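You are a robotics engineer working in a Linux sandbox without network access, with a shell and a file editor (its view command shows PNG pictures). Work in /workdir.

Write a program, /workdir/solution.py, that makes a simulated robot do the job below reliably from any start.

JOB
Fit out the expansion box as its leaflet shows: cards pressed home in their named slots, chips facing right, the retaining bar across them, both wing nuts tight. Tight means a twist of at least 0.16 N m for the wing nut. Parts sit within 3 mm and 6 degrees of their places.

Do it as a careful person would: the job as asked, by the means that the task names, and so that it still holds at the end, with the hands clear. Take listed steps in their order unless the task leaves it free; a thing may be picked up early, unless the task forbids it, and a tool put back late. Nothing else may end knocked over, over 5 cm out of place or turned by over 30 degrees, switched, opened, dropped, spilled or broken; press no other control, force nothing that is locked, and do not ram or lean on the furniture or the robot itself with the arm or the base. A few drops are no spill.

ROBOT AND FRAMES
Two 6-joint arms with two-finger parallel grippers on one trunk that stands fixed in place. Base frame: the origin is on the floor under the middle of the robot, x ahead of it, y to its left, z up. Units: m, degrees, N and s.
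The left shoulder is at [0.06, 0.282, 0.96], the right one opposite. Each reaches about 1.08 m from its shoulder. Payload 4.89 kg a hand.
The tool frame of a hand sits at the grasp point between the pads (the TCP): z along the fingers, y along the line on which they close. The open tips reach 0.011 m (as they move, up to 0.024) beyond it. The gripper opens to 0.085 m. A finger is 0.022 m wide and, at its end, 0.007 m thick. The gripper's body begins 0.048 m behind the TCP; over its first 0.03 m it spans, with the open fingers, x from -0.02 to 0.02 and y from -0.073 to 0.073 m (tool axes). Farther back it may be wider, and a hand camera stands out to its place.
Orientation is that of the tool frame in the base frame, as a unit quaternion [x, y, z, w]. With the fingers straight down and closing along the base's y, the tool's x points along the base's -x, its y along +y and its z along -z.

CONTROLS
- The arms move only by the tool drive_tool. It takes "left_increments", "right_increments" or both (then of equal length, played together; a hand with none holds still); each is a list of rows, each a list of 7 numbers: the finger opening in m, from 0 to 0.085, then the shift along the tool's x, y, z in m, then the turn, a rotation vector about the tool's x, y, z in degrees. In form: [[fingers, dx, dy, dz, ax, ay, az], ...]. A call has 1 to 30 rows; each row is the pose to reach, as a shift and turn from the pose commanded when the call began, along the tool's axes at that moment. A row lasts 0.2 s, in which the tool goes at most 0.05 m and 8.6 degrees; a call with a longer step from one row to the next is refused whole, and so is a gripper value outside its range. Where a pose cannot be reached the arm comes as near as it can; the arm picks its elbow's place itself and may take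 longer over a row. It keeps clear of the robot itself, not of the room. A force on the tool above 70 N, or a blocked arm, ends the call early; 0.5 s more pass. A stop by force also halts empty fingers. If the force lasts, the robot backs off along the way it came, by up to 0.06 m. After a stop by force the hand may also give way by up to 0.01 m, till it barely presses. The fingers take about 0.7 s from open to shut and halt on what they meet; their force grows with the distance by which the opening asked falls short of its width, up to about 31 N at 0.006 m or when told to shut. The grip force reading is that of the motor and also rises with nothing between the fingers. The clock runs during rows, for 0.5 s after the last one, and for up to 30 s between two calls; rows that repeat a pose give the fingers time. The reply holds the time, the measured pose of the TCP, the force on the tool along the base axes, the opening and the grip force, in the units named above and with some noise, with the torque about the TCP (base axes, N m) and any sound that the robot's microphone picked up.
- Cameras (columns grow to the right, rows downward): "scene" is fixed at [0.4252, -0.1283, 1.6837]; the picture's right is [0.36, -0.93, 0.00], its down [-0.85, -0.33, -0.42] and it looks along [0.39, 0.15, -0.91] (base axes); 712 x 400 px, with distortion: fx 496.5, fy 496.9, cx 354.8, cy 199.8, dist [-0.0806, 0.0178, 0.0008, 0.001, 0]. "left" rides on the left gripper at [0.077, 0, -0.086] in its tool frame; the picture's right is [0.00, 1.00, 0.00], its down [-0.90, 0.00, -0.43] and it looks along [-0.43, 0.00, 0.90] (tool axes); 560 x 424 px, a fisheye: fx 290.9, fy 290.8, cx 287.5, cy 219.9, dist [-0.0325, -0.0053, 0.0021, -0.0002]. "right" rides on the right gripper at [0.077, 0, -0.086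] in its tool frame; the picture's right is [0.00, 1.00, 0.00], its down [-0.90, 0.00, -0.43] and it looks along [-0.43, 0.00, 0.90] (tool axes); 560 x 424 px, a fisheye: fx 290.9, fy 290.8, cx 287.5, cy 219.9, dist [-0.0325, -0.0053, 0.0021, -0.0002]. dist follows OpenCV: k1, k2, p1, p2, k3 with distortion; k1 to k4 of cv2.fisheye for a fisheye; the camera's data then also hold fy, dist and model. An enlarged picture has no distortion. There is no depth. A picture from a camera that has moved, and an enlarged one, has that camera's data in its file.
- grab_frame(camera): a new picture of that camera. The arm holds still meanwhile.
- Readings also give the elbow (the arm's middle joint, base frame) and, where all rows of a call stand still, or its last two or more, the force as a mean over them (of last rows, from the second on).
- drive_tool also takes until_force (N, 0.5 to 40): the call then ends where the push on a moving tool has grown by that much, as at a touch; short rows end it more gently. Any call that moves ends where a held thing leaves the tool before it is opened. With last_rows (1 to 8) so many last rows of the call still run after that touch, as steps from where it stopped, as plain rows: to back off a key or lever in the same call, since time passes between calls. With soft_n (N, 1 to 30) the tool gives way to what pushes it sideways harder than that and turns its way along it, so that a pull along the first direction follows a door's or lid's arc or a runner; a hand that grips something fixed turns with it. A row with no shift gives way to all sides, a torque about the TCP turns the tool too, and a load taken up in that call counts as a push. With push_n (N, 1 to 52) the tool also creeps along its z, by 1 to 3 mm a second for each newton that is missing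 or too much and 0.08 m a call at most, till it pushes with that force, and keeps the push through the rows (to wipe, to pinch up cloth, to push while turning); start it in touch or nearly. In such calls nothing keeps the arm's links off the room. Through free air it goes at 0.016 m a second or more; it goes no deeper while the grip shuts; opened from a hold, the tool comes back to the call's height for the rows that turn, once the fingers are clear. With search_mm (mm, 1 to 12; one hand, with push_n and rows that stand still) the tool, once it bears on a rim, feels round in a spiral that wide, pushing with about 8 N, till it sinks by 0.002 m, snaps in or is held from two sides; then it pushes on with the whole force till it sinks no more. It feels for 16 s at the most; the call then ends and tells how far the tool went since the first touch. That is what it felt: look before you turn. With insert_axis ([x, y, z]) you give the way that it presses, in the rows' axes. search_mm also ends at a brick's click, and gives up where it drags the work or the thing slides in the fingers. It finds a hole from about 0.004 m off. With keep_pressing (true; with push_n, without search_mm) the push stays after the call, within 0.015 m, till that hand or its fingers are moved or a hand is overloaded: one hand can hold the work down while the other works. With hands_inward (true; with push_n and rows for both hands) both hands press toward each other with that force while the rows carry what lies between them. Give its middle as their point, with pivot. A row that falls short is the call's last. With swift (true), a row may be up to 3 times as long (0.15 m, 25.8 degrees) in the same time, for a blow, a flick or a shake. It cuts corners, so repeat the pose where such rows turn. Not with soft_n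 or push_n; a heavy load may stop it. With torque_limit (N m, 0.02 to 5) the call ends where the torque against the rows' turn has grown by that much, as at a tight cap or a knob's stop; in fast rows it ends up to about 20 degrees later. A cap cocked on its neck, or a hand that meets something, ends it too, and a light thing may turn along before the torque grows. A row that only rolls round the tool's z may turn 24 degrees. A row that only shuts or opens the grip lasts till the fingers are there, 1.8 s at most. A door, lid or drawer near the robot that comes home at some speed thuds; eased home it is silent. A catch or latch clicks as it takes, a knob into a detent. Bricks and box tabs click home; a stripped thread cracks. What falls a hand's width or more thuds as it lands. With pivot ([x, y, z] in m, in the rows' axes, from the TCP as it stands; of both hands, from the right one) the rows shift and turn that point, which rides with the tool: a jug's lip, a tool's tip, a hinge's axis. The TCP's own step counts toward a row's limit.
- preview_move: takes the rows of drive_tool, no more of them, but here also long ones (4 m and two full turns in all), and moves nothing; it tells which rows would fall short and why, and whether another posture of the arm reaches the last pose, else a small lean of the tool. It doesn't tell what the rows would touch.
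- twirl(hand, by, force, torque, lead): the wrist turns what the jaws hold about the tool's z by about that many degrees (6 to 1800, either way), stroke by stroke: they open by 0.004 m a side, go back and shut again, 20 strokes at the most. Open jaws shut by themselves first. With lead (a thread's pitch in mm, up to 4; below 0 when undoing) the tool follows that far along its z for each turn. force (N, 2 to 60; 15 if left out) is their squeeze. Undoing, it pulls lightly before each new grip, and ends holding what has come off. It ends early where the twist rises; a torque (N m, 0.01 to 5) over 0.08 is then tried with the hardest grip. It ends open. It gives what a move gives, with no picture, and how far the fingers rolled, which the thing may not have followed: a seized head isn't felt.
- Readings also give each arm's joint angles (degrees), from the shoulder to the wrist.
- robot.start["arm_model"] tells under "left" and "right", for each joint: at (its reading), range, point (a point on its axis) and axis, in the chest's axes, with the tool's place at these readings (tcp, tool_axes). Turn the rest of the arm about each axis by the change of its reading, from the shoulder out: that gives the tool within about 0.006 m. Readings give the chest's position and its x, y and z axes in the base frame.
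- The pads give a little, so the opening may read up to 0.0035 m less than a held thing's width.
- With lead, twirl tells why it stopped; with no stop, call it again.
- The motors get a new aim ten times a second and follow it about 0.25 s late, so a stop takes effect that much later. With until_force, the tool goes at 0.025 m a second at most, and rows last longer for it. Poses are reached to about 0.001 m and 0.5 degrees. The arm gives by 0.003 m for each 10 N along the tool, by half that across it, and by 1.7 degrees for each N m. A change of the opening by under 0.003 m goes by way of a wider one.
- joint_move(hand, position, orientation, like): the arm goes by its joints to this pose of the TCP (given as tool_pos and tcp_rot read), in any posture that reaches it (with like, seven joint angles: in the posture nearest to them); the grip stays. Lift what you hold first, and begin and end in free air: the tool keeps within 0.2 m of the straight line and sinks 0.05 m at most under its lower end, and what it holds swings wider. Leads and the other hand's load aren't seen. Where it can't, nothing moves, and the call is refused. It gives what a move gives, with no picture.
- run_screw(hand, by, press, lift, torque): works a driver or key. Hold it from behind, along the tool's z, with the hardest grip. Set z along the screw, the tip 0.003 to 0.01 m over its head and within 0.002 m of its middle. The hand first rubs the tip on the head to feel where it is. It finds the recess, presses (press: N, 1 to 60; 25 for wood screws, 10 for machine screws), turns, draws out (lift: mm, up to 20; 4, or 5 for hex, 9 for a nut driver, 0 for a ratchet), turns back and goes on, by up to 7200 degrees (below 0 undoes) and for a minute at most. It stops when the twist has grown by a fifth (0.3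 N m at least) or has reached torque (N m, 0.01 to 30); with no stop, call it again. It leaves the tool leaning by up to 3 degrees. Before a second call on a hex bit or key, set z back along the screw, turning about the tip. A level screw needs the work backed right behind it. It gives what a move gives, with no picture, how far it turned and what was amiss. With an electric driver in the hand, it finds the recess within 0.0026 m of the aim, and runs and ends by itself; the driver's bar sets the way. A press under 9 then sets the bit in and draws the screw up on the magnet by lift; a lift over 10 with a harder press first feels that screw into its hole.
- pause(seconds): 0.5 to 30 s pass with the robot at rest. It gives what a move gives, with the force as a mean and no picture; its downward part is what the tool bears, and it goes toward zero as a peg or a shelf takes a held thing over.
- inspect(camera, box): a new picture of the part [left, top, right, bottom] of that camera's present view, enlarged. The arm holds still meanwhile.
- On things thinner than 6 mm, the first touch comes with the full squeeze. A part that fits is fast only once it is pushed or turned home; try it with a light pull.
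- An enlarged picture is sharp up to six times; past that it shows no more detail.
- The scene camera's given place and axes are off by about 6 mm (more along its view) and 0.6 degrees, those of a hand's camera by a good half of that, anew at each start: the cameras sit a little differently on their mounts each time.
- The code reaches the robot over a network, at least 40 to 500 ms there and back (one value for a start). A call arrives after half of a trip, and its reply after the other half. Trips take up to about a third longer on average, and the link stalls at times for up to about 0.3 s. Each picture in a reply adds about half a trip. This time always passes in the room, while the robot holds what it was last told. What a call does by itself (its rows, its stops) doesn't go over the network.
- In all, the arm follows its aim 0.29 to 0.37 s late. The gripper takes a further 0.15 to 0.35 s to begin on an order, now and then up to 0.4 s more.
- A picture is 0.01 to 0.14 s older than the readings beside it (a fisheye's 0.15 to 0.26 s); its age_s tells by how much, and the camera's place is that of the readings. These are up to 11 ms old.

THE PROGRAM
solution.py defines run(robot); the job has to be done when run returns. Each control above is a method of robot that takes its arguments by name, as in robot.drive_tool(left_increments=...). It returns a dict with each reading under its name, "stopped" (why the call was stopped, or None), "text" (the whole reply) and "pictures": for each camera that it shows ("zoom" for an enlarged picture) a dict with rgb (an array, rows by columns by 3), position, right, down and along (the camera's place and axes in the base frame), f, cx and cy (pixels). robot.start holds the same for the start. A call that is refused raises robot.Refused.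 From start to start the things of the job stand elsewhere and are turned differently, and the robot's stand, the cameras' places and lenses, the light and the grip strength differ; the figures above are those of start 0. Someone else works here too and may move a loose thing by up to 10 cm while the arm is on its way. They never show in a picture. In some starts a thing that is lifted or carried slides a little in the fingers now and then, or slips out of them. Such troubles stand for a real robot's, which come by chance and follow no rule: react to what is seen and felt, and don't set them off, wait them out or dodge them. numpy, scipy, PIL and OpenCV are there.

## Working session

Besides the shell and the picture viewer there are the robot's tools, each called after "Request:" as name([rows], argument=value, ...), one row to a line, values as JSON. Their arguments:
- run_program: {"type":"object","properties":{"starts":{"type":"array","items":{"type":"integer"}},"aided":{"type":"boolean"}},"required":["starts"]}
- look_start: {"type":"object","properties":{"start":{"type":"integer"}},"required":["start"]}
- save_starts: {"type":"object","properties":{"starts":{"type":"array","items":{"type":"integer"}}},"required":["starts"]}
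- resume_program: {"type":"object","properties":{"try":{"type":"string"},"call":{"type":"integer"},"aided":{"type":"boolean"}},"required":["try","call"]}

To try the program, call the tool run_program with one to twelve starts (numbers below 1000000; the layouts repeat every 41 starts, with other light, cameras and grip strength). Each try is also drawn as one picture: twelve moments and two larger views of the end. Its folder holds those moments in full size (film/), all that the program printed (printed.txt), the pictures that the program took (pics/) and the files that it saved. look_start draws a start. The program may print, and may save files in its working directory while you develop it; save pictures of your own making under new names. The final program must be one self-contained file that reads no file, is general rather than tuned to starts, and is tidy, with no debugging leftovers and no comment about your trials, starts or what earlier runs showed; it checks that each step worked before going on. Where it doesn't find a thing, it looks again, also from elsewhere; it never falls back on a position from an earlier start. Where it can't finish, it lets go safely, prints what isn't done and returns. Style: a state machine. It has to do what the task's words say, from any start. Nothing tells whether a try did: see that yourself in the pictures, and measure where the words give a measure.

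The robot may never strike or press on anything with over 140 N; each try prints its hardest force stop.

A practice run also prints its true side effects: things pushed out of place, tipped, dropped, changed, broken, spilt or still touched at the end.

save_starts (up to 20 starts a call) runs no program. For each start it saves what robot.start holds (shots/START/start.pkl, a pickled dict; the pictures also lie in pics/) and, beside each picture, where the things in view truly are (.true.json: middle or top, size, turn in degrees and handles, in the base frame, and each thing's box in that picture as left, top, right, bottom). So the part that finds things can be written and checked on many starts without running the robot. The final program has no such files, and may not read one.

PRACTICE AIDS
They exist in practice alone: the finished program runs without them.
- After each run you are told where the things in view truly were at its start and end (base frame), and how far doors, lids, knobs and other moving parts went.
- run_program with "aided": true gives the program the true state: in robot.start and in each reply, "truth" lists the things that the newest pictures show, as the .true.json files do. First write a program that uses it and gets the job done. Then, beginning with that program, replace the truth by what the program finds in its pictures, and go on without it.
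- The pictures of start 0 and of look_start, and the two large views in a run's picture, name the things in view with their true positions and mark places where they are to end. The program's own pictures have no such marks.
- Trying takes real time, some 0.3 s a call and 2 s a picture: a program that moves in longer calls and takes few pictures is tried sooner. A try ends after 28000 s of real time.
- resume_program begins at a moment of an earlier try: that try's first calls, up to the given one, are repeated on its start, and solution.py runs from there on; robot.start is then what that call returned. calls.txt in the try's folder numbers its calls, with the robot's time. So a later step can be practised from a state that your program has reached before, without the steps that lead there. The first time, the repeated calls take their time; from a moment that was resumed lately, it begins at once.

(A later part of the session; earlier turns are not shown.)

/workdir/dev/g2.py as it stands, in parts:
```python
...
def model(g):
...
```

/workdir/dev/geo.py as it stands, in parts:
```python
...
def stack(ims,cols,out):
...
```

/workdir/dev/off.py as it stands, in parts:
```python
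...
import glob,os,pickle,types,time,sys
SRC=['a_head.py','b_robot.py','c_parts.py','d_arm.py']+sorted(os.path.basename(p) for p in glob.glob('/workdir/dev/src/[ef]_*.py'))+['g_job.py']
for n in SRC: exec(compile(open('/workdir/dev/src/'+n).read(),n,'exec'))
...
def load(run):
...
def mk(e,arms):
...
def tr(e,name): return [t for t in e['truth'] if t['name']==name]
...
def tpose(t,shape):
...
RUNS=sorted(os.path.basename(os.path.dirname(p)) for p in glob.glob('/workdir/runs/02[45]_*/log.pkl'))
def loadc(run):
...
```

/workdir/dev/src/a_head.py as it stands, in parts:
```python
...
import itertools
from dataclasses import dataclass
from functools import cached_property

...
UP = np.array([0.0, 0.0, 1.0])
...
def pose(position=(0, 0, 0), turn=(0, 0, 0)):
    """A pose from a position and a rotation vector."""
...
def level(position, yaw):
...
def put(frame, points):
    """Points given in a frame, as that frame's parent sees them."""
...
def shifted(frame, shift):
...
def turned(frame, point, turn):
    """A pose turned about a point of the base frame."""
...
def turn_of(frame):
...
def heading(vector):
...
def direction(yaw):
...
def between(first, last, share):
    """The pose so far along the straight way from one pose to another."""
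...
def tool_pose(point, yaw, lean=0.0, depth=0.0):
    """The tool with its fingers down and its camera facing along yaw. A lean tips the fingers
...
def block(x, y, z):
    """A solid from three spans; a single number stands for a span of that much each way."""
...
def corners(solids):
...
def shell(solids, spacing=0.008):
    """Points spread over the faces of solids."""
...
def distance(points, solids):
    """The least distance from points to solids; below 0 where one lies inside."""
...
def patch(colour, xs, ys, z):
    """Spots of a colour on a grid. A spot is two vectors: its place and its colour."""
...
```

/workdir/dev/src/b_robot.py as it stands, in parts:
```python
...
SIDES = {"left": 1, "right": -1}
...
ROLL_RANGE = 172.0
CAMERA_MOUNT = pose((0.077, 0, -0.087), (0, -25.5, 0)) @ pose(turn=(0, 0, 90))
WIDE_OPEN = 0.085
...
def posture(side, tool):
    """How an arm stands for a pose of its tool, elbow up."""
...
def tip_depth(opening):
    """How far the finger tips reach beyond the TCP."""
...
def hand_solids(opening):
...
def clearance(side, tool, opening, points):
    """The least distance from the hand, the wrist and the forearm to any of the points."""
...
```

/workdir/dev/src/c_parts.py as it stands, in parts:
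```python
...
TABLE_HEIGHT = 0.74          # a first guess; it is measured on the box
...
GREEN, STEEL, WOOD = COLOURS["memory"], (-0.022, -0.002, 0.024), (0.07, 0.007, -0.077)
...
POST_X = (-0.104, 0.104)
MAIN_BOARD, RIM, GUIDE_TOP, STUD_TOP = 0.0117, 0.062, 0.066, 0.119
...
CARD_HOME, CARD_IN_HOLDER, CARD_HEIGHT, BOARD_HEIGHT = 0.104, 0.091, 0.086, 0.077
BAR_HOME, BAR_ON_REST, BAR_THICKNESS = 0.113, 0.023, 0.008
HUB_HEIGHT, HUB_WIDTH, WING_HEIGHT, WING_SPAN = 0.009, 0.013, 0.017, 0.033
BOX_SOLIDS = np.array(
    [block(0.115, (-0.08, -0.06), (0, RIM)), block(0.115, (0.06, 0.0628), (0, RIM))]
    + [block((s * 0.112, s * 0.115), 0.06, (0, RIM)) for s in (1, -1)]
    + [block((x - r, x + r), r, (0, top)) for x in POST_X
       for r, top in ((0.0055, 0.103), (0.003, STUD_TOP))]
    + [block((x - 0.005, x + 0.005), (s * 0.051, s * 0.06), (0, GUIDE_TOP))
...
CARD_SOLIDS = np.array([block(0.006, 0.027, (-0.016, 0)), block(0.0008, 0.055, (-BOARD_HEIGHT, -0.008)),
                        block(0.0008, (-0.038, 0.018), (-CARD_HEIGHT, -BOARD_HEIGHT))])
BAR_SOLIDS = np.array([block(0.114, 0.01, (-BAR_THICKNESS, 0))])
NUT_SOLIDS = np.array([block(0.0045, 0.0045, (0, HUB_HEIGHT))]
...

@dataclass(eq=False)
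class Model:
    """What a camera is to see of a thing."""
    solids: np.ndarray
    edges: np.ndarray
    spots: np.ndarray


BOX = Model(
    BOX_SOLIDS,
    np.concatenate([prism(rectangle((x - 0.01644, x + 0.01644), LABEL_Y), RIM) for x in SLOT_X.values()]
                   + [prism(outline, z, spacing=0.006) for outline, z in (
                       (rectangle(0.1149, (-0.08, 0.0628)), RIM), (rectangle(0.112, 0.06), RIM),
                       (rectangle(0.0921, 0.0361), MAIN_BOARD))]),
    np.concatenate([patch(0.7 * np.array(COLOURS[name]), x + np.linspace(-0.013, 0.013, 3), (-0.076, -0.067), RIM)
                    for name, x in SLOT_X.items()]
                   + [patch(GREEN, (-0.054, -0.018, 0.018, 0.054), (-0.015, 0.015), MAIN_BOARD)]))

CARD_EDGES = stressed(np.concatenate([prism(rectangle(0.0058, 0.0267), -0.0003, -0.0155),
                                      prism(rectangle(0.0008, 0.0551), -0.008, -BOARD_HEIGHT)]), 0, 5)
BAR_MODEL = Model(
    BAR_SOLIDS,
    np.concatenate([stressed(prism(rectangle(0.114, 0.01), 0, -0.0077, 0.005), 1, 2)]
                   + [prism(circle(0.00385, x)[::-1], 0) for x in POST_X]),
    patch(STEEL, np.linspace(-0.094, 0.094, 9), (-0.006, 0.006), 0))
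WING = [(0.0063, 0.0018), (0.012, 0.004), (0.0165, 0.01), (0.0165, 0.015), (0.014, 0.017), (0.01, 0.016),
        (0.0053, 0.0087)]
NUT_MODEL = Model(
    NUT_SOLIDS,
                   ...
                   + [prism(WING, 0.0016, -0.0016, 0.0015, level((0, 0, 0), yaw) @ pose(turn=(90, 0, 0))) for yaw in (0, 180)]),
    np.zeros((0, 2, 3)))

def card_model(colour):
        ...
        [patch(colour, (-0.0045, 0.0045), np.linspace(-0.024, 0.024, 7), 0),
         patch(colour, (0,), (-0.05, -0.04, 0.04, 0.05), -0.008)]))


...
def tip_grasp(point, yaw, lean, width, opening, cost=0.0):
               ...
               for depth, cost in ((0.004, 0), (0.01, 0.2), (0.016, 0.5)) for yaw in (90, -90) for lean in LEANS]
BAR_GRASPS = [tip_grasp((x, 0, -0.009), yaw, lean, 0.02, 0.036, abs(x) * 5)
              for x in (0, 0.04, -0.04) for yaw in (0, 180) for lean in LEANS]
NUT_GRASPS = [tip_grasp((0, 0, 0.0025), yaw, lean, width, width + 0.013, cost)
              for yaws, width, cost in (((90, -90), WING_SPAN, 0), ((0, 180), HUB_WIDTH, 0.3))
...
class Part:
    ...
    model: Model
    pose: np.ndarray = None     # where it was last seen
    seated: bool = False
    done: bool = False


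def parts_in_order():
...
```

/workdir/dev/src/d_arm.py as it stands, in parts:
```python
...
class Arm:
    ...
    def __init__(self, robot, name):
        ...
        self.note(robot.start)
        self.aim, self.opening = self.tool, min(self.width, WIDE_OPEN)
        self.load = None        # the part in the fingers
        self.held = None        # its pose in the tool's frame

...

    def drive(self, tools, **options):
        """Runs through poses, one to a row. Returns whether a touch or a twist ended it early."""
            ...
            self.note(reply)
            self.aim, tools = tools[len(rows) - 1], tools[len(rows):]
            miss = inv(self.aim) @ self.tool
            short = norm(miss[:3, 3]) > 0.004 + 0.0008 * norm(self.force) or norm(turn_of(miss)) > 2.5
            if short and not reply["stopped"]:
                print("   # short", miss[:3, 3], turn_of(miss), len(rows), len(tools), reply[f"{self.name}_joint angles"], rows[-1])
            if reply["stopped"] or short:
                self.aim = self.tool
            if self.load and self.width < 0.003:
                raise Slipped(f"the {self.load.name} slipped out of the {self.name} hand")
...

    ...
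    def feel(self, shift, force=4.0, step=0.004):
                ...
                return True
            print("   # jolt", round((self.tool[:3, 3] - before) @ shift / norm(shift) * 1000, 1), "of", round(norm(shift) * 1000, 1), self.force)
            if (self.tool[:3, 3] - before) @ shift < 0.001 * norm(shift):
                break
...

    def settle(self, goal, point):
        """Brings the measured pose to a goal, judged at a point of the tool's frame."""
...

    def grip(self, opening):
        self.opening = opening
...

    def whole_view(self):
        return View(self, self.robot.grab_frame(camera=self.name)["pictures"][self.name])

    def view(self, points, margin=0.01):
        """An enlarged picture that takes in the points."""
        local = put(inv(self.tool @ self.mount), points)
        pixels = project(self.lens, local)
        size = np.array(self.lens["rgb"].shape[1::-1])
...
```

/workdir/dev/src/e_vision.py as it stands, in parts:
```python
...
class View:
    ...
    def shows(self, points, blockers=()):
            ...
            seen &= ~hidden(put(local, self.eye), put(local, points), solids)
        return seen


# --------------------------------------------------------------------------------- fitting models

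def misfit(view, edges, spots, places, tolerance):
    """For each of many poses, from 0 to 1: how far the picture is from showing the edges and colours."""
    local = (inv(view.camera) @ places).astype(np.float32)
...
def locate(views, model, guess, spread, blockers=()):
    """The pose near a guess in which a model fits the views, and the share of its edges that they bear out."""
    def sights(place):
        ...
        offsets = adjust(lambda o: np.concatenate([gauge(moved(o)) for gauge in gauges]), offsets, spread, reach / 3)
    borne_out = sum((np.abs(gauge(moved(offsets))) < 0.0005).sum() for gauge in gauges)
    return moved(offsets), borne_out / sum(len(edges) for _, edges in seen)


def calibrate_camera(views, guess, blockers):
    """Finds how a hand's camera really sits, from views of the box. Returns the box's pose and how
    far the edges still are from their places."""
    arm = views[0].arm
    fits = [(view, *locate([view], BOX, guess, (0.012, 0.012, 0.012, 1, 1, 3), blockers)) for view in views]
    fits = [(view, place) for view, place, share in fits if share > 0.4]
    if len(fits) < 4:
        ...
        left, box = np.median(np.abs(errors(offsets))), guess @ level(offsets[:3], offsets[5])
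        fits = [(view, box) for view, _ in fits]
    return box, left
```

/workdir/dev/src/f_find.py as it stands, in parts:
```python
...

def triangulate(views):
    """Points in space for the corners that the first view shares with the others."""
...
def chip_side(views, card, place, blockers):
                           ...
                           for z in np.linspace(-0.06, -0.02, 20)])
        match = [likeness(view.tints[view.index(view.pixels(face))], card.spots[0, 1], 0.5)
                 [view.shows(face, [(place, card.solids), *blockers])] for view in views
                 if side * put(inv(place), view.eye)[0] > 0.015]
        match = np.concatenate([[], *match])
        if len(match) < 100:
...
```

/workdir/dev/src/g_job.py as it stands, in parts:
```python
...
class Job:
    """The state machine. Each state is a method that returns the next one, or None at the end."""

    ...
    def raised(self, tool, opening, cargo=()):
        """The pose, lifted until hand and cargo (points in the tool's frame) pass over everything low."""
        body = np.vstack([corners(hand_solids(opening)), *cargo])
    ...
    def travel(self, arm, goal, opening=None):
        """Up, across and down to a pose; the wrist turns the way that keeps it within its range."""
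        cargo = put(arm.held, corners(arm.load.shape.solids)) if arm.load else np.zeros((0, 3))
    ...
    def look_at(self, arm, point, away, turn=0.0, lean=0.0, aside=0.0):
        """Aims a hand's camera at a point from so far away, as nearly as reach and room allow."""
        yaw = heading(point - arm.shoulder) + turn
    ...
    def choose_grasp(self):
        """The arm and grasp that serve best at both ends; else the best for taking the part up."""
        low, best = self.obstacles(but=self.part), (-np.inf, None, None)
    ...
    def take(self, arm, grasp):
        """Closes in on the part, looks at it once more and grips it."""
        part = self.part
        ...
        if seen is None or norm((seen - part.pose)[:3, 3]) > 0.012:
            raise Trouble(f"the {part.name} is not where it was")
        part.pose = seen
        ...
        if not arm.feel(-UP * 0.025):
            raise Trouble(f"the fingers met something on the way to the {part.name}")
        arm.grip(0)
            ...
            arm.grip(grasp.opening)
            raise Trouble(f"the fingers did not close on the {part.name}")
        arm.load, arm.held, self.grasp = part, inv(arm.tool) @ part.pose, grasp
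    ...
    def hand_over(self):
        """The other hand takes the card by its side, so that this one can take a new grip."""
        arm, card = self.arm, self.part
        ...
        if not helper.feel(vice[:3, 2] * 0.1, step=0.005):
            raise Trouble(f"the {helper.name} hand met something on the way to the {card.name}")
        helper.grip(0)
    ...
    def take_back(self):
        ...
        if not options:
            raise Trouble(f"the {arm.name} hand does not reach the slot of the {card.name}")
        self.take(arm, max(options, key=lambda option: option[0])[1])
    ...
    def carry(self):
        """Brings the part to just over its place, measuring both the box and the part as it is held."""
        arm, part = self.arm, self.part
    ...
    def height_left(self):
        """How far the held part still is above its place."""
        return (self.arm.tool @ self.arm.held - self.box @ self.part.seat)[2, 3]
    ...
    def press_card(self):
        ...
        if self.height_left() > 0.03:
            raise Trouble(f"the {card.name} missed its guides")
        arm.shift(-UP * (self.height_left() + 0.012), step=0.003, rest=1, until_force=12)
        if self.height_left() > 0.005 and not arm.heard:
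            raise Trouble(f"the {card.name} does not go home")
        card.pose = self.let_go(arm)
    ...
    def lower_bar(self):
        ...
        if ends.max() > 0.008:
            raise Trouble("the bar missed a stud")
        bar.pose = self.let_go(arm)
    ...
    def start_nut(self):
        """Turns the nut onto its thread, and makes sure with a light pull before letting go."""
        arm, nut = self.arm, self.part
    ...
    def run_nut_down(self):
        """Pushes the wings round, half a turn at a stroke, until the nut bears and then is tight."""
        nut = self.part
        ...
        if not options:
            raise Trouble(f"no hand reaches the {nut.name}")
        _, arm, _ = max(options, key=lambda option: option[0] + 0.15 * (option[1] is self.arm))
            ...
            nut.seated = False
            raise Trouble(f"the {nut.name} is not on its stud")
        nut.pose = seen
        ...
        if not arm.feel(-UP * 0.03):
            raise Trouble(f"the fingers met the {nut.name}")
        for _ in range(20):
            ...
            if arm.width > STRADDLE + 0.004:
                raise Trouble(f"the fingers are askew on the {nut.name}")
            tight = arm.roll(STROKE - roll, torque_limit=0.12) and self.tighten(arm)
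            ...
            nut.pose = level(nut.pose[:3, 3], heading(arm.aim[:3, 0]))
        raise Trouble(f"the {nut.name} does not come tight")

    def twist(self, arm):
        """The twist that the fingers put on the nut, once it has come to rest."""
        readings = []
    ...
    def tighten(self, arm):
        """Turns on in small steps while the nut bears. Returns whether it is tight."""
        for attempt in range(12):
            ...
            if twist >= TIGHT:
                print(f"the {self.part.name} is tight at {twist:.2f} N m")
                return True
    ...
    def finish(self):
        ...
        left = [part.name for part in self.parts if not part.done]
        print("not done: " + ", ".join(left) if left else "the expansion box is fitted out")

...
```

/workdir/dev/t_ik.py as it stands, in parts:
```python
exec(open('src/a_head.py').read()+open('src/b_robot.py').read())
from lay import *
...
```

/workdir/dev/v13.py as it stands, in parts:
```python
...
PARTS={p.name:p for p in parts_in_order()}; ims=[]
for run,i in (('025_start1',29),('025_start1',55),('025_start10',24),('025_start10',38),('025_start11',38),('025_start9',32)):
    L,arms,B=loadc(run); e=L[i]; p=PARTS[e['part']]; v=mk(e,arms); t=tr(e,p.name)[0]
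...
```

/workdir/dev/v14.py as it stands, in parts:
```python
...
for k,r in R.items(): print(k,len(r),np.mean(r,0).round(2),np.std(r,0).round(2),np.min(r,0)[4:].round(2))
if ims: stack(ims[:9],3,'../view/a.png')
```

```bash
cd /workdir/runs; cat 025_start10/printed.txt | cut -c1-220 | head -90
```

```text
   # slid [101.0, 61] memory card [ 0.0443 -0.177   4.9005] 0
   # slid [141.6, 93] video card [ 0.6616 -0.0434  6.9706] 1
   # slid [226.4, 149] disk card [-0.8928  1.8648  0.6129] 0
   # slid [279.2, 184] printer card [ 0.2919 -0.1359  3.8037] 2
TROUBLE [295.0, 195] the printer card does not sit in its place
   # short [ 0.002  -0.0017  0.0037] [-0.      0.      0.0029] 2 0 [14.7, 50.0, 0.0, 57.4, 107.4, 90.0, 30.1] [0.022, 2.7285835261903202e-05, -0.0004070079645339397, -0.000560000000000116, -8.897398462604978e-18, -5.6133
TROUBLE [314.9, 207] the left arm: a move fell short
   # slid [347.0, 234] printer card [ 0.0628 -0.3635 -0.1039] 3
TROUBLE [354.9, 239] the printer card does not sit in its place
   # slid [378.4, 257] printer card [1.1096 0.1265 6.1002] 0
   # [410.6, 282] stopped: stopped in row 3 (left hand): the held thing left the tool; the commanded pose is now the measured one
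TROUBLE [410.6, 282] the retaining bar slipped out of the left hand
   # jolt 12.2 of 18.3 [ 0.6 -0.3  0.5]
   # jolt 0.1 of 18.3 [-0.4 -0.1  1.2]
   # slid [443.9, 309] retaining bar [-0.8091 -0.4019  0.0088] 4
   # moved [447.6, 312] retaining bar [-0.0002 -0.0009 -0.007 ] -0.20526300757997262 0
TROUBLE [536.0, 369] the right wing nut did not take its thread
   # slid [540.7, 372] right wing nut [-0.1265  0.3642  0.5313] 4
   # slid [542.6, 374] right wing nut [-0.2115  0.3623  0.0386] 4
[555.5, 381] finish None left
the expansion box is fitted out
```

```bash
cd /workdir/dev; cat > v15.py <<'E'
from off import *
PL=parts_in_order(); PARTS={p.name:p for p in PL}; rng=np.random.default_rng(1)
R={}
for run in RUNS[3:]:
    L,arms,B=loadc(run)
    for i,e in enumerate(L):
        if e['tag'] not in('near','face','box') or i%2 and e['tag']!='near': continue
        p=PARTS[e['part']]; v=mk(e,arms)
        if e['tag']=='box':
            X,sh=locate([v],BOX,B@level((.012,.015,0),5),(.003,.003,.001,0,0,1)); R.setdefault('box',[]).append(sh); continue
        ts=tr(e,'wing nut' if p.shape is NUT else p.name)
        t=min(ts,key=lambda t:norm(v.pixels(np.array([t['centre']]))[0]-v.size/2)); T=tpose(t,p.shape)
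        for o in {NUT:[(0,.018,0),(.008,.008,90)],BAR:[(0,.03,0),(.03,0,0),(0,.015,0)],CARD:[(.018,0,0),(0,.025,0),(.036,0,0)]}[p.shape]:
            X,sh=locate([v],p.model,T@level((*o[:2],0),o[2]),(.004,.004,.002,1,1,5)); R.setdefault((p.name[-3:],o),[]).append(sh)
for k,r in R.items(): print(k,np.sort(r).round(2))
L,arms,B=loadc('025_start9'); e=L[71-1]; T=tpose(tr(L[10],'retaining bar')[0],BAR); ims=[]
for e in [e for e in L if e['tag']=='find'][-2:]:
  for z in (.755,.745):
    v=mk(e,arms); xs,ys=np.meshgrid(np.arange(-.12,.12,.00025),np.arange(.04,-.04,-.00025))
    P=put(level((*T[:2,3],z),heading(T[:3,0])),np.stack([xs,ys,0*xs],-1).reshape(-1,3)); im=Image.fromarray(np.clip(v.colours(v.pixels(P).reshape(*xs.shape,2)),0,255).astype(np.uint8)); d=ImageDraw.Draw(im)
    for x in range(-100,101,20): d.text((480+4*x,300),f'|{x}',fill='cyan')
    ims.append(im)
stack(ims,1,'../view/a.png')
E
python3 v15.py
```

```text
('ard', (0.018, 0, 0)) [0.23 0.28 0.29 0.29 0.3  0.32 0.32 0.32 0.33 0.33 0.34 0.34 0.34 0.34 0.34 0.35 0.35 0.35 0.35 0.35 0.36 0.38 0.38 0.39 0.4  0.41 0.42 0.43 0.45 0.46 0.46 0.47 0.51
 0.51 0.51]
('ard', (0, 0.025, 0)) [0.29 0.33 0.33 0.34 0.35 0.36 0.37 0.38 0.39 0.4  0.4  0.4  0.4  0.42 0.43 0.44 0.46 0.46 0.47 0.47 0.47 0.47 0.49 0.49 0.51 0.53 0.54 0.55 0.55 0.56 0.57 0.58 0.58
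 0.61 0.62]
('ard', (0.036, 0, 0)) [0.24 0.24 0.29 0.33 0.34 0.34 0.35 0.36 0.37 0.37 0.38 0.38 0.39 0.39 0.4  0.41 0.42 0.42 0.42 0.43 0.44 0.45 0.45 0.82 0.86 0.89 0.92 0.92 0.93 0.95 0.96 0.97 0.97
 0.98 1.  ]
box [0.08 0.09 0.11 0.13 0.13 0.13 0.13 0.13 0.14 0.14 0.15 0.15 0.16 0.16 0.16 0.16 0.16 0.16 0.17 0.17 0.18 0.18 0.18 0.19 0.2  0.2  0.2  0.2  0.2  0.2  0.22 0.24]
('bar', (0, 0.03, 0)) [0.17 0.23 0.28 0.31 0.32 0.32 0.33 0.33 0.38 0.39]
('bar', (0.03, 0, 0)) [0.57 0.59 0.61 0.61 0.62 0.63 0.64 0.64 0.69 0.69]
('bar', (0, 0.015, 0)) [0.16 0.21 0.24 0.25 0.25 0.31 0.33 0.34 0.35 0.42]
('nut', (0, 0.018, 0)) [0.11 0.11 0.12 0.14 0.16 0.18 0.18 0.18 0.2  0.22 0.24 0.24 0.24 0.25]
('nut', (0.008, 0.008, 90)) [0.3  0.3  0.34 0.35 0.37 0.39 0.39 0.39 0.41 0.41 0.42 0.46 0.46 0.5 ]
```

View /workdir/view/a.png

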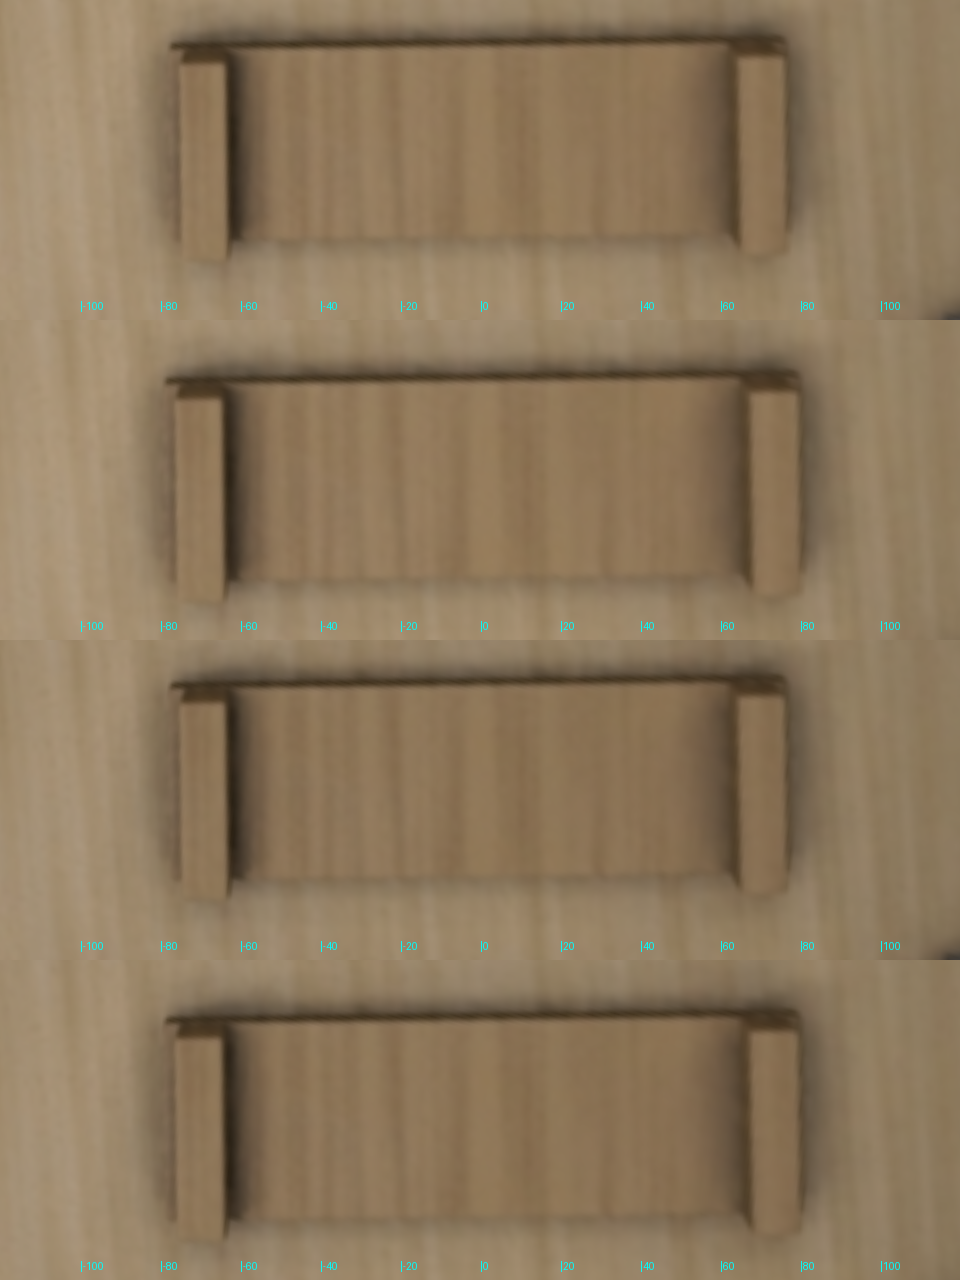

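```bash
cd /workdir/dev; mkdir -p old; cp -r src old/src_1; cp ../solution.py old/solution_truth.py; git -C /workdir status >/dev/null 2>&1 || (cd /workdir/dev && git init -q . 2>/dev/null; echo git $?)
python3 - <<'E'
import re
p='src/e_vision.py'; s=open(p).read()
s=s.replace('''    borne_out = sum((np.abs(gauge(moved(offsets))) < 0.0005).sum() for gauge in gauges)
    return moved(offsets), borne_out / sum(len(edges) for _, edges in seen)
''','''    place = moved(offsets)
    borne_out = sum((np.abs(gauge(place)) < 0.0005).sum() for gauge in gauges) / sum(len(edges) for _, edges in seen)
    match = np.concatenate([view.match(put(place, model.spots[:, 0]), model.spots[:, 1], blockers) for view in views])
    return place, borne_out * (min(match.mean() / 0.4, 1) if len(match) else 1)
''')
s=s.replace('''        return seen

''','''        return seen

    def match(self, points, colours, blockers):
        """For those of the points that are in sight, how well they show their colours."""
        return likeness(self.tints[self.index(self.pixels(points))], colours, 0.5)[self.shows(points, blockers)]

''',1)
s=s.replace("and the share of its edges that they bear out.","and how far they bear it out, from 0 to 1.")
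open(p,'w').write(s)

p='src/c_parts.py'; s=open(p).read()
s=s.replace('''    spots: np.ndarray

''','''    spots: np.ndarray
    trust: float            # the share of its edges that a true fit bears out

''',1)
s=s.replace("(-0.015, 0.015), MAIN_BOARD)]))","(-0.015, 0.015), MAIN_BOARD)]),\n    0.45)")
s=s.replace("(-0.006, 0.006), 0))","(-0.006, 0.006), 0), 0.74)")
s=s.replace("    np.zeros((0, 2, 3)))","    np.zeros((0, 2, 3)), 0.65)")
s=s.replace("0.04, 0.05), -0.008)]))","0.04, 0.05), -0.008)]), 0.66)")
s=s.replace('''

@dataclass(eq=False)
class Model:''','''HOLDER_SOLIDS = np.array([block(0.03, 0.045, (-CARD_IN_HOLDER, -0.067))])    # the stretch around one card
REST_SOLIDS = np.array([block(0.08, 0.025, (-BAR_ON_REST, -0.018))]
                       + [block((s * 0.062, s * 0.078), 0.025, (-0.018, -BAR_THICKNESS)) for s in (1, -1)])


@dataclass(eq=False)
class Model:''',1)
s=s.replace("tip_grasp((x, 0, -0.009)","tip_grasp((x, 0, -0.013)")
s=s.replace("tip_grasp((0, 0, 0.0025)","tip_grasp((0, 0, 0.002)")
s=s.replace("@dataclass\nclass Grasp","@dataclass(eq=False)\nclass Grasp")
a=s.index('@dataclass(eq=False)\nclass Shape'); b=s.index('@dataclass(eq=False)\nclass Part')
s=s[:a]+'''@dataclass(eq=False)
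class Shape:
    """What all parts of a kind share."""
    solids: np.ndarray
    grasps: list
    rest: float             # height of the origin over the table where the part is laid out
    stand: np.ndarray       # solids of what it is laid out on
    lift: float             # how far it must rise there to be free
    entry: float            # how far over its place it first meets the box
    release: float          # how far over its place it is let go
    play: tuple             # how far it may shift and turn in the fingers
    turns: tuple            # the yaws in which it fits its place
    sweep: tuple = (0,)     # yaws that it passes through while it is set in

    @property
    def middle(self):
        return corners(self.solids).min(0) / 2 + corners(self.solids).max(0) / 2


CARD = Shape(CARD_SOLIDS, CARD_GRASPS, CARD_IN_HOLDER, HOLDER_SOLIDS, 0.092, GUIDE_TOP + BOARD_HEIGHT - CARD_HOME,
             0, (0.0015, 0.004, 0.016, 5, 1, 1), (0,))
BAR = Shape(BAR_SOLIDS, BAR_GRASPS, BAR_ON_REST, REST_SOLIDS, 0.03, STUD_TOP + BAR_THICKNESS - BAR_HOME,
            0.006, (0.004, 0.0015, 0.012, 1.5, 6, 1), (0, 180))
NUT = Shape(NUT_SOLIDS, NUT_GRASPS, 0, (), 0.03, STUD_TOP - BAR_HOME,
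            STUD_TOP - BAR_HOME, (0.0015, 0.003, 0.01, 10, 3, 3), tuple(range(0, 360, 15)), (0, -45, -90))


'''+s[b:]
open(p,'w').write(s)

p='src/f_find.py'; s=open(p).read()
s=s.replace('''        match = [likeness(view.tints[view.index(view.pixels(face))], card.spots[0, 1], 0.5)
                 [view.shows(face, [(place, card.solids), *blockers])] for view in views
                 if side * put(inv(place), view.eye)[0] > 0.015]
''','''        match = [view.match(face, card.spots[0, 1], [(place, card.solids), *blockers]) for view in views
                 if side * put(inv(place), view.eye)[0] > 0.015]
''')
s=s.replace('''def triangulate(''','''def hunt_card(view, card, table, blockers):
    points = seeds(view, card.spots[0, 1], table + CARD_IN_HOLDER, 0.004, blockers)
    return hunt(view, card, places_at(points, range(0, 180, 6), pose((0.0045, 0, 0))), (0.003, 0.003, 0.001, 0, 0, 3))


def hunt_bar(view, bar, table, blockers):
    flanks = patch(WOOD, np.linspace(-0.12, 0.12, 9), (-0.02, 0.02), -BAR_THICKNESS)
    points = seeds(view, STEEL, table + BAR_ON_REST, 0.007, blockers)
    return hunt(view, replace(bar, spots=np.concatenate([bar.spots, flanks])), places_at(points, range(0, 180, 3)),
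                (0.004, 0.004, 0.001, 0, 0, 1.5), 2)


def hunt_specks(view, table, blockers):
    """Small steel things on the wood. Returns (misfit, pose) like the other hunts, but with no turn."""
    steel = np.uint8(likeness(view.tints, STEEL, 0.6) > 0.45)
    count, labels, _, middles = cv2.connectedComponentsWithStats(cv2.dilate(steel, np.ones((5, 5))))
    areas = np.bincount(labels[steel > 0], minlength=count)
    found = []
    for point, area in zip(view.at_height(middles[1:], table + HUB_HEIGHT), areas[1:]):
        area = area * (norm(point - view.eye) / view.lens["f"]) ** 2
        if 1e-5 < area < 5e-4 and norm(point - view.eye) < 0.8 and view.shows(point[None], blockers)[0]:
            wood = view.match(point + [0.026 * direction(yaw) for yaw in range(0, 360, 15)], WOOD, ())
            found.append((1 - wood.sum() / 24 * min(area / 6e-5, 1), pose(point - UP * HUB_HEIGHT)))
    return sorted(found, key=lambda option: option[0])[:4]


def hunt_nut(view, nut, point):
    grid = [point + (x, y, 0) for x, y in itertools.product(np.linspace(-0.018, 0.018, 19), repeat=2)]
    return hunt(view, nut, places_at(grid, range(0, 180, 10)), (0.0012, 0.0012, 0, 0, 0, 5), 1)


def triangulate(''')
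open(p,'w').write(s)
p='src/a_head.py'; s=open(p).read()
s=s.replace("import dataclass\n","import dataclass, replace\n")
open(p,'w').write(s)

p='src/d_arm.py'; s=open(p).read()
a=s.index("            miss = inv(self.aim)"); b=s.index("            if reply[\"stopped\"] or short:\n                self.aim")
s=s[:a]+'''            miss = inv(self.aim) @ self.tool
            short = "short by" in reply["text"] and (norm(miss[:3, 3]) > 0.004 or norm(turn_of(miss)) > 2.5)
'''+s[b:]
s=s.replace('''            print("   # jolt", round((self.tool[:3, 3] - before) @ shift / norm(shift) * 1000, 1), "of", round(norm(shift) * 1000, 1), self.force)
''','')
a=s.index("    def settle("); b=s.index("    def grip(")
s=s[:a]+'''    def come_to_rest(self):
        """Waits in free air until the tool stands still."""
        if not self.still:
            for _ in range(4):
                before = self.tool
                self.wait()
                if norm((self.tool - before)[:3, 3]) < 0.0005:
                    break
            self.aim, self.still = self.tool, True

    def settle(self, goal, point):
        """Brings the measured pose to a goal, judged at a point of the tool's frame."""
        for _ in range(4):
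            self.come_to_rest()
            error = put(goal, point) - put(self.tool, point)
            if norm(error[:2]) < 0.0004 and abs(error[2]) < 0.001 and norm(turn_of(goal @ inv(self.tool))) < 0.5:
                return
            self.move(goal, rest=1)

'''+s[b:]
s=s.replace('''            self.aim, tools = tools[len(rows) - 1], tools[len(rows):]
''','''            self.aim, tools, self.still = tools[len(rows) - 1], tools[len(rows):], False
''')
s=s.replace('''        self.aim, self.opening = self.tool, min(self.width, WIDE_OPEN)
''','''        self.aim, self.opening, self.still = self.tool, min(self.width, WIDE_OPEN), True
''')
s=s.replace('''    def whole_view(self):
''','''    def whole_view(self):
        self.come_to_rest()
''')
s=s.replace('''        local = put(inv(self.tool @ self.mount), points)
''','''        self.come_to_rest()
        local = put(inv(self.tool @ self.mount), points)
''')
open(p,'w').write(s)
E
git rm -q --cached src/g_job.py 2>/dev/null; mv src/g_job.py old/g_job_1.py; mv src/z_tmp.py src/z_x1.py src/z_truth.py old/
cat > src/g_moves.py <<'E'


# -------------------------------------------------------------------------------- getting about

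LEAST_SLACK = 0.008


class Workplace:
    """What stands where, and how the arms get about in it."""

    def __init__(self, robot):
        self.arms = [Arm(robot, name) for name in SIDES]
        self.arm = self.arms[0]         # the one at work; the other is parked
        self.parts = parts_in_order()
        self.box = None
        self.leaflet = None
        self.backdrop = []              # pose and solids of the leaflet and of all that is behind it
        self.fence = np.zeros((0, 3))   # points on their fronts
        self.stands = []                # pose and solids of the card holder and the bar's rest

    @property
    def table(self):
        return TABLE_HEIGHT if self.box is None else self.box[2, 3]

    def other(self, arm):
        return self.arms[arm is self.arms[0]]

    def standing(self, but=None):
        """Pose and solids of the box, the stands and the parts that lie somewhere."""
        things = [] if self.box is None else [(self.box, BOX_SOLIDS), *self.stands]
        for part in self.parts:
            place = self.box @ part.seat if part.seated else part.pose
            if place is not None and part is not but and all(arm.load is not part for arm in self.arms):
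                things.append((place, part.shape.solids))
        return things

    def obstacles(self, but=None):
        return np.concatenate([put(place, shell(solids)) for place, solids in self.standing(but)])

    def raised(self, tool, opening, cargo=()):
        """The pose, lifted until hand and cargo (points in the tool's frame) pass over everything low."""
        body = np.vstack([corners(hand_solids(opening)), *cargo])
        top = max([put(place, corners(solids))[:, 2].max() for place, solids in self.standing()],
                  default=self.table + 0.3)
        return shifted(tool, UP * max(0, top + (0.022 if len(cargo) else 0.012) - put(tool, body)[:, 2].min()))

    def drawn_in(self, arm, tool, slack=0.03, room=0.035, cargo=()):
        """The pose, drawn toward the shoulder until the arm reaches it and is clear of the fence."""
        inward = direction(heading(arm.shoulder - tool[:3, 3]))
        for _ in range(70):
            free = clearance(arm.side, tool, arm.opening, self.fence)
            if len(cargo):
                free = min(free, distance(put(inv(tool), self.fence), [(cargo.min(0), cargo.max(0))]))
            if arm.posture(tool).slack >= slack and free >= room or norm((tool[:3, 3] - arm.shoulder)[:2]) < 0.36:
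                break
            tool = shifted(tool, 0.008 * inward)
        return tool

    def travel(self, arm, goal, opening=None):
        """Up, across and down to a pose; the wrist turns the way that keeps it within its range."""
        cargo = arm.cargo()
        wide = max(arm.width, opening or 0)
        start, end = self.raised(arm.aim, wide, cargo), self.raised(goal, wide, cargo)
        before, after = arm.posture(start), arm.posture(end)
        yaw = (after.swing - after.roll) - (before.swing - before.roll)
        unwound = turned(end, end[:3, 3], -yaw * UP)
        way = []
        for share in np.linspace(0, 1, int(max(norm(end[:3, 3] - start[:3, 3]) / 0.035, abs(yaw) / 7.5)) + 2):
            tool = between(start, unwound, share)
            tool = self.raised(turned(tool, tool[:3, 3], share * yaw * UP), wide, cargo)
            way.append(self.drawn_in(arm, tool, cargo=cargo))
        start, end = (self.drawn_in(arm, tool, LEAST_SLACK / 2, 0) for tool in (start, end))
        if opening is not None:
            if norm(start - arm.aim) > 0.005:
                arm.move(start, rest=0)
            arm.opening = opening
        arm.move(start, *way, end, goal)

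    def park(self, arm):
        """Out of the other arm's way, with the camera on the box."""
        middle = np.array([1.0, 0, 0]) if self.box is None else self.box[:3, 3]
        points = [arm.shoulder + 0.44 * direction(swing * arm.side) + 0.16 * UP for swing in range(0, 121, 15)]
        point = next(point for point in points if norm((point - middle)[:2]) > 0.42
                     and arm.side * (heading(point) - heading(middle)) > 25)
        place = tool_pose(point, heading(middle - point), 25)
        if norm(place - arm.aim) > 0.03:
            self.travel(arm, place, None if arm.load else WIDE_OPEN)

    def use(self, arm):
        if arm is not self.arm:
            self.park(self.arm)
            self.arm = arm
        return arm

    def nearest_arm(self, point):
        return min(self.arms, key=lambda arm: norm(point - arm.shoulder) - 0.12 * (arm is self.arm))

    def look_at(self, arm, point, away, turn=0.0, lean=0.0, aside=0.0):
        """Aims a hand's camera at a point from so far away, as nearly as reach and room allow."""
        yaw = heading(point - arm.shoulder) + turn
        back = np.radians(lean + 18)
        eye = point + away * (np.cos(back) * UP - np.sin(back) * direction(yaw)) + aside * direction(yaw + 90)
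        tool = tool_pose(eye, yaw, lean) @ pose(-CAMERA_MOUNT[:3, 3])
        self.travel(arm, self.drawn_in(arm, self.raised(tool, WIDE_OPEN, arm.cargo())),
                    None if arm.load else WIDE_OPEN)
E
python3 - <<'E'
p='/workdir/dev/src/d_arm.py'; s=open(p).read()
s=s.replace('''    def drive(self''','''    def cargo(self):
        """Corners of what the hand holds, in the tool's frame."""
        return put(self.held, corners(self.load.shape.solids)) if self.load else np.zeros((0, 3))

    def drive(self''',1)
open(p,'w').write(s)
E
cat > src/h_looks.py <<'E'


# -------------------------------------------------------------------------------------- looking

CALIBRATION_VIEWS = ((0.26, 0, 0), (0.25, 70, 0), (0.27, 45, 25), (0.27, -45, 25), (0.25, -70, 0), (0.2, 0, -12))
BOX_RIM = corners([block(0.115, (-0.08, 0.063), RIM * np.ones(2))])


class Lookout(Workplace):
    """Finds and measures things with the hands' cameras."""

    def blockers(self, arm, but=None):
        """Whatever may hide something from an arm's camera."""
        other = self.other(arm)
        loads = [(a.tool @ a.held, a.load.shape.solids) for a in self.arms if a.load and a.load is not but]
        return [*self.standing(but), *self.backdrop, *loads, (other.tool, hand_solids(other.width))]

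    def box_near(self, point):
        """The box's pose, if a look at a point shows it."""
        arm = self.use(self.nearest_arm(point))
        self.look_at(arm, point, 0.5, lean=10)
        return next((place for cost, place in hunt_box(arm.whole_view()) if cost < 0.48), None)

    def measure_leaflet(self, arm, away):
        """Sets up the fence, from three pictures side by side."""
        point = self.box[:3, 3] + 0.12 * UP + 0.1 * direction(heading(self.box[:3, 3]))
        views = []
        for aside in (-0.06, 0, 0.06):
            self.look_at(arm, point, away, lean=30, aside=aside)
            views.append(arm.whole_view())
        found = find_leaflet([views[1], views[0], views[2]], self.box)
        if found is None:
            raise Trouble("the leaflet is not to be seen")
        self.leaflet, half, back, top = found
        wall = back + 0.035
        self.backdrop = [(self.leaflet, [block(half, (back * share, wall), (0, top * (share + 0.25)))
                                         for share in (0, 0.25, 0.5, 0.75)] + [block(2, (wall, 2), 1)])]
        front = [(x, back * s, top * s) for x in np.linspace(-half, half, 15) for s in np.linspace(0, 1, 11)]
        rear = [(x, wall, z) for x in np.linspace(-0.8, 0.8, 51) for z in np.linspace(0.02, 0.6, 17)]
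        self.fence = put(self.leaflet, front + rear)

    def calibrate(self, arm):
        """Takes an arm into use; the first time, measures its camera's seat and colours on the box."""
        self.use(arm)
        if not arm.calibrated:
            views = []
            for away, turn, lean in CALIBRATION_VIEWS:
                self.look_at(arm, put(self.box, UP * RIM), away, turn, lean)
                views.append(arm.view(put(self.box, BOX_RIM)))
            self.box = calibrate_camera(views, self.box, self.blockers(arm)[1:])
            arm.balance, arm.calibrated = arm.balance * white_balance(views, self.box), True
        return arm

    def measure_box(self, arm):
        """Measures the box anew. Returns whether it still stands where it stood."""
        before = self.box
        for away in (None, 0.25, 0.4):
            if away:
                self.look_at(arm, put(self.box, UP * RIM), away)
            guesses = [place for _, place in hunt_box(arm.whole_view())[:1]] if away else [self.box]
            for guess in guesses:
                guess = level((*guess[:2, 3], self.table), heading(guess[:3, 0]))
                place, share = locate([arm.view(put(guess, BOX_RIM))], BOX, guess, (0.006, 0.006, 0.0003, 0, 0, 2),
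                                      self.blockers(arm)[1:])
                if share > BOX.trust:
                    self.box = place
                    return not away and norm((place - before)[:3, 3]) < 0.005
        raise Trouble("the box is not to be seen")

    def measure(self, arm, part, guess, spread):
        """The part's pose, if the camera shows it near a guess."""
        view = arm.view(put(guess, corners(part.shape.solids)), max(0.01, *spread[:3]))
        place, share = locate([view], part.model, guess, spread, self.blockers(arm, part))
        return place if share > part.model.trust else None

    def measure_held(self, arm):
        """Measures how the part sits in the fingers. A card shows its tilt only to the other hand's camera."""
        part, watcher = arm.load, self.other(arm)
        arm.come_to_rest()
        guess, spread = arm.tool @ arm.held, np.array(part.shape.play)
        if part.shape is CARD:
            seen = self.measure(watcher, part, guess, np.maximum(spread, (0.008, 0.008, 0, 0, 0, 0)))
            if seen is not None:
                guess, spread[3] = guess @ pose(turn=(turn_of(inv(guess) @ seen)[0], 0, 0)), 0.2
        for wider in (1, 2.5):
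            seen = self.measure(arm, part, guess, wider * spread)
            if seen is not None:
                arm.held = inv(arm.tool) @ seen
                return
        raise Trouble(f"the {part.name} is not to be seen in the {arm.name} hand")

    def search_points(self, part):
        """Where to look for a part: where it or its like were last seen, then along the table."""
        last = [p.pose if p is part else p.origin for p in (part, *self.parts[::-1]) if p.shape is part.shape]
        points = [place[:3, 3] for place in last if place is not None][:1]
        along = self.leaflet[:3, 0] * (1 if part.shape is CARD else -1)
        points += [self.box[:3, 3] + step * along for step in (0.27, -0.27, 0, 0.42, -0.42)]
        return [np.r_[point[:2], self.table + 0.02] for point in points]

    def search(self, part):
        """Looks for a part from one place after another; any likely sight of it gets a closer look."""
        for point in self.search_points(part):
            arm = self.calibrate(self.nearest_arm(point))
            self.look_at(arm, point, 0.35)
            view = arm.view([point], 0.2)
            screens = [(self.box, [block(0.115, (-0.08, 0.063), (0, STUD_TOP + 0.02))]), *self.backdrop]
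            if part.shape is NUT:
                options, examine = hunt_specks(view, self.table, screens), self.examine_nut
            elif part.shape is BAR:
                options, examine = hunt_bar(view, part.model, self.table, screens), self.examine_bar
            else:
                options, examine = hunt_card(view, part.model, self.table, screens)[:2], self.examine_card
            for cost, guess in options:
                place = examine(arm, part, guess) if cost < 0.55 else None
                if place is not None:
                    return place
        raise Trouble(f"the {part.name} is not to be found")

    def examine_card(self, arm, card, guess):
        """Looks at both faces of a card. Returns its pose, chips toward +x, or None."""
        views, blockers = [], self.blockers(arm, card)
        for aside in (0.06, -0.06, 0.1, -0.1):
            self.look_at(arm, put(guess, (aside, 0, 0)), 0.2)
            views.append(arm.view(put(guess, corners(CARD_SOLIDS)), 0.02))
            if len(views) == 1:
                options = [place for _, place in hunt_card(views[0], card.model, self.table, self.backdrop)]
                guess = next((place for place in options if norm((place - guess)[:3, 3]) < 0.04), guess)
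                guess = guess @ level((0, 0, 0), 0 if put(inv(guess), views[0].eye)[0] > 0 else 180)
                continue
            guess, share = locate(views, card.model, guess, (0.005, 0.006, 0.002, 3, 3, 4), blockers)
            if share < card.model.trust:
                return None
            side = chip_side(views, card.model, guess, blockers)
            if abs(side) > 0.25:
                return guess @ level((0, 0, 0), 0 if side > 0 else 180)

    def examine_bar(self, arm, bar, guess):
        self.look_at(arm, guess[:3, 3], 0.25)
        return self.measure(arm, bar, guess, (0.012, 0.006, 0.002, 1, 2, 3))

    def examine_nut(self, arm, nut, guess):
        self.look_at(arm, guess[:3, 3], 0.22)
        view = arm.view([guess[:3, 3]], 0.035)
        for _, place in hunt_nut(view, nut.model, guess[:3, 3]):
            place, share = locate([view], nut.model, place, (0.002, 0.002, 0.0005, 0, 0, 6))
            if share > nut.model.trust:
                return place
E
cat > src/i_plans.py <<'E'


# ------------------------------------------------------------------------------ choosing grasps

class Planner(Lookout):
    """Weighs the ways to take a part up and to set it in."""

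    def ease(self, arm, tools, opening, low):
        """Up to about 1: how well an arm stands at all these poses, clear of low points; None if it cannot."""
        postures = [arm.posture(tool) for tool in tools]
        slack, roll = min(p.slack for p in postures), max(abs(p.roll) for p in postures)
        if slack < LEAST_SLACK or roll > ROLL_RANGE or any(p.cramped for p in postures):
            return None
        room = min(clearance(arm.side, tool, opening, self.fence) for tool in tools)
        gap = min(clearance(arm.side, tool, opening, low) for tool in tools)
        if room < 0.012 or gap < 0.0005:
            return None
        return min(slack / 0.04, 1) * 0.6 + min(room / 0.05, 1) * 0.4 + min(gap / 0.004, 1) * 0.2 - roll / 1000

    def best_seat(self, arm, part, held, width, low):
        """(ease, pose) of the best way to set in a part as it is held, or None."""
        shape, options = part.shape, []
        cargo = put(held, corners(shape.solids))
        for yaw in shape.turns:
            seat = self.box @ part.seat @ level((0, 0, 0), yaw)
            tools = [seat @ level(UP * shape.release, turn) @ inv(held) for turn in shape.sweep]
            rolls = [arm.posture(tool).roll for tool in tools]
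            ease = self.ease(arm, [*tools, self.raised(tools[0], width, cargo)], width + 0.006, low)
            if ease is not None and np.ptp(rolls) < 180:
                options.append((ease, seat))
        return max(options, key=lambda option: option[0], default=None)

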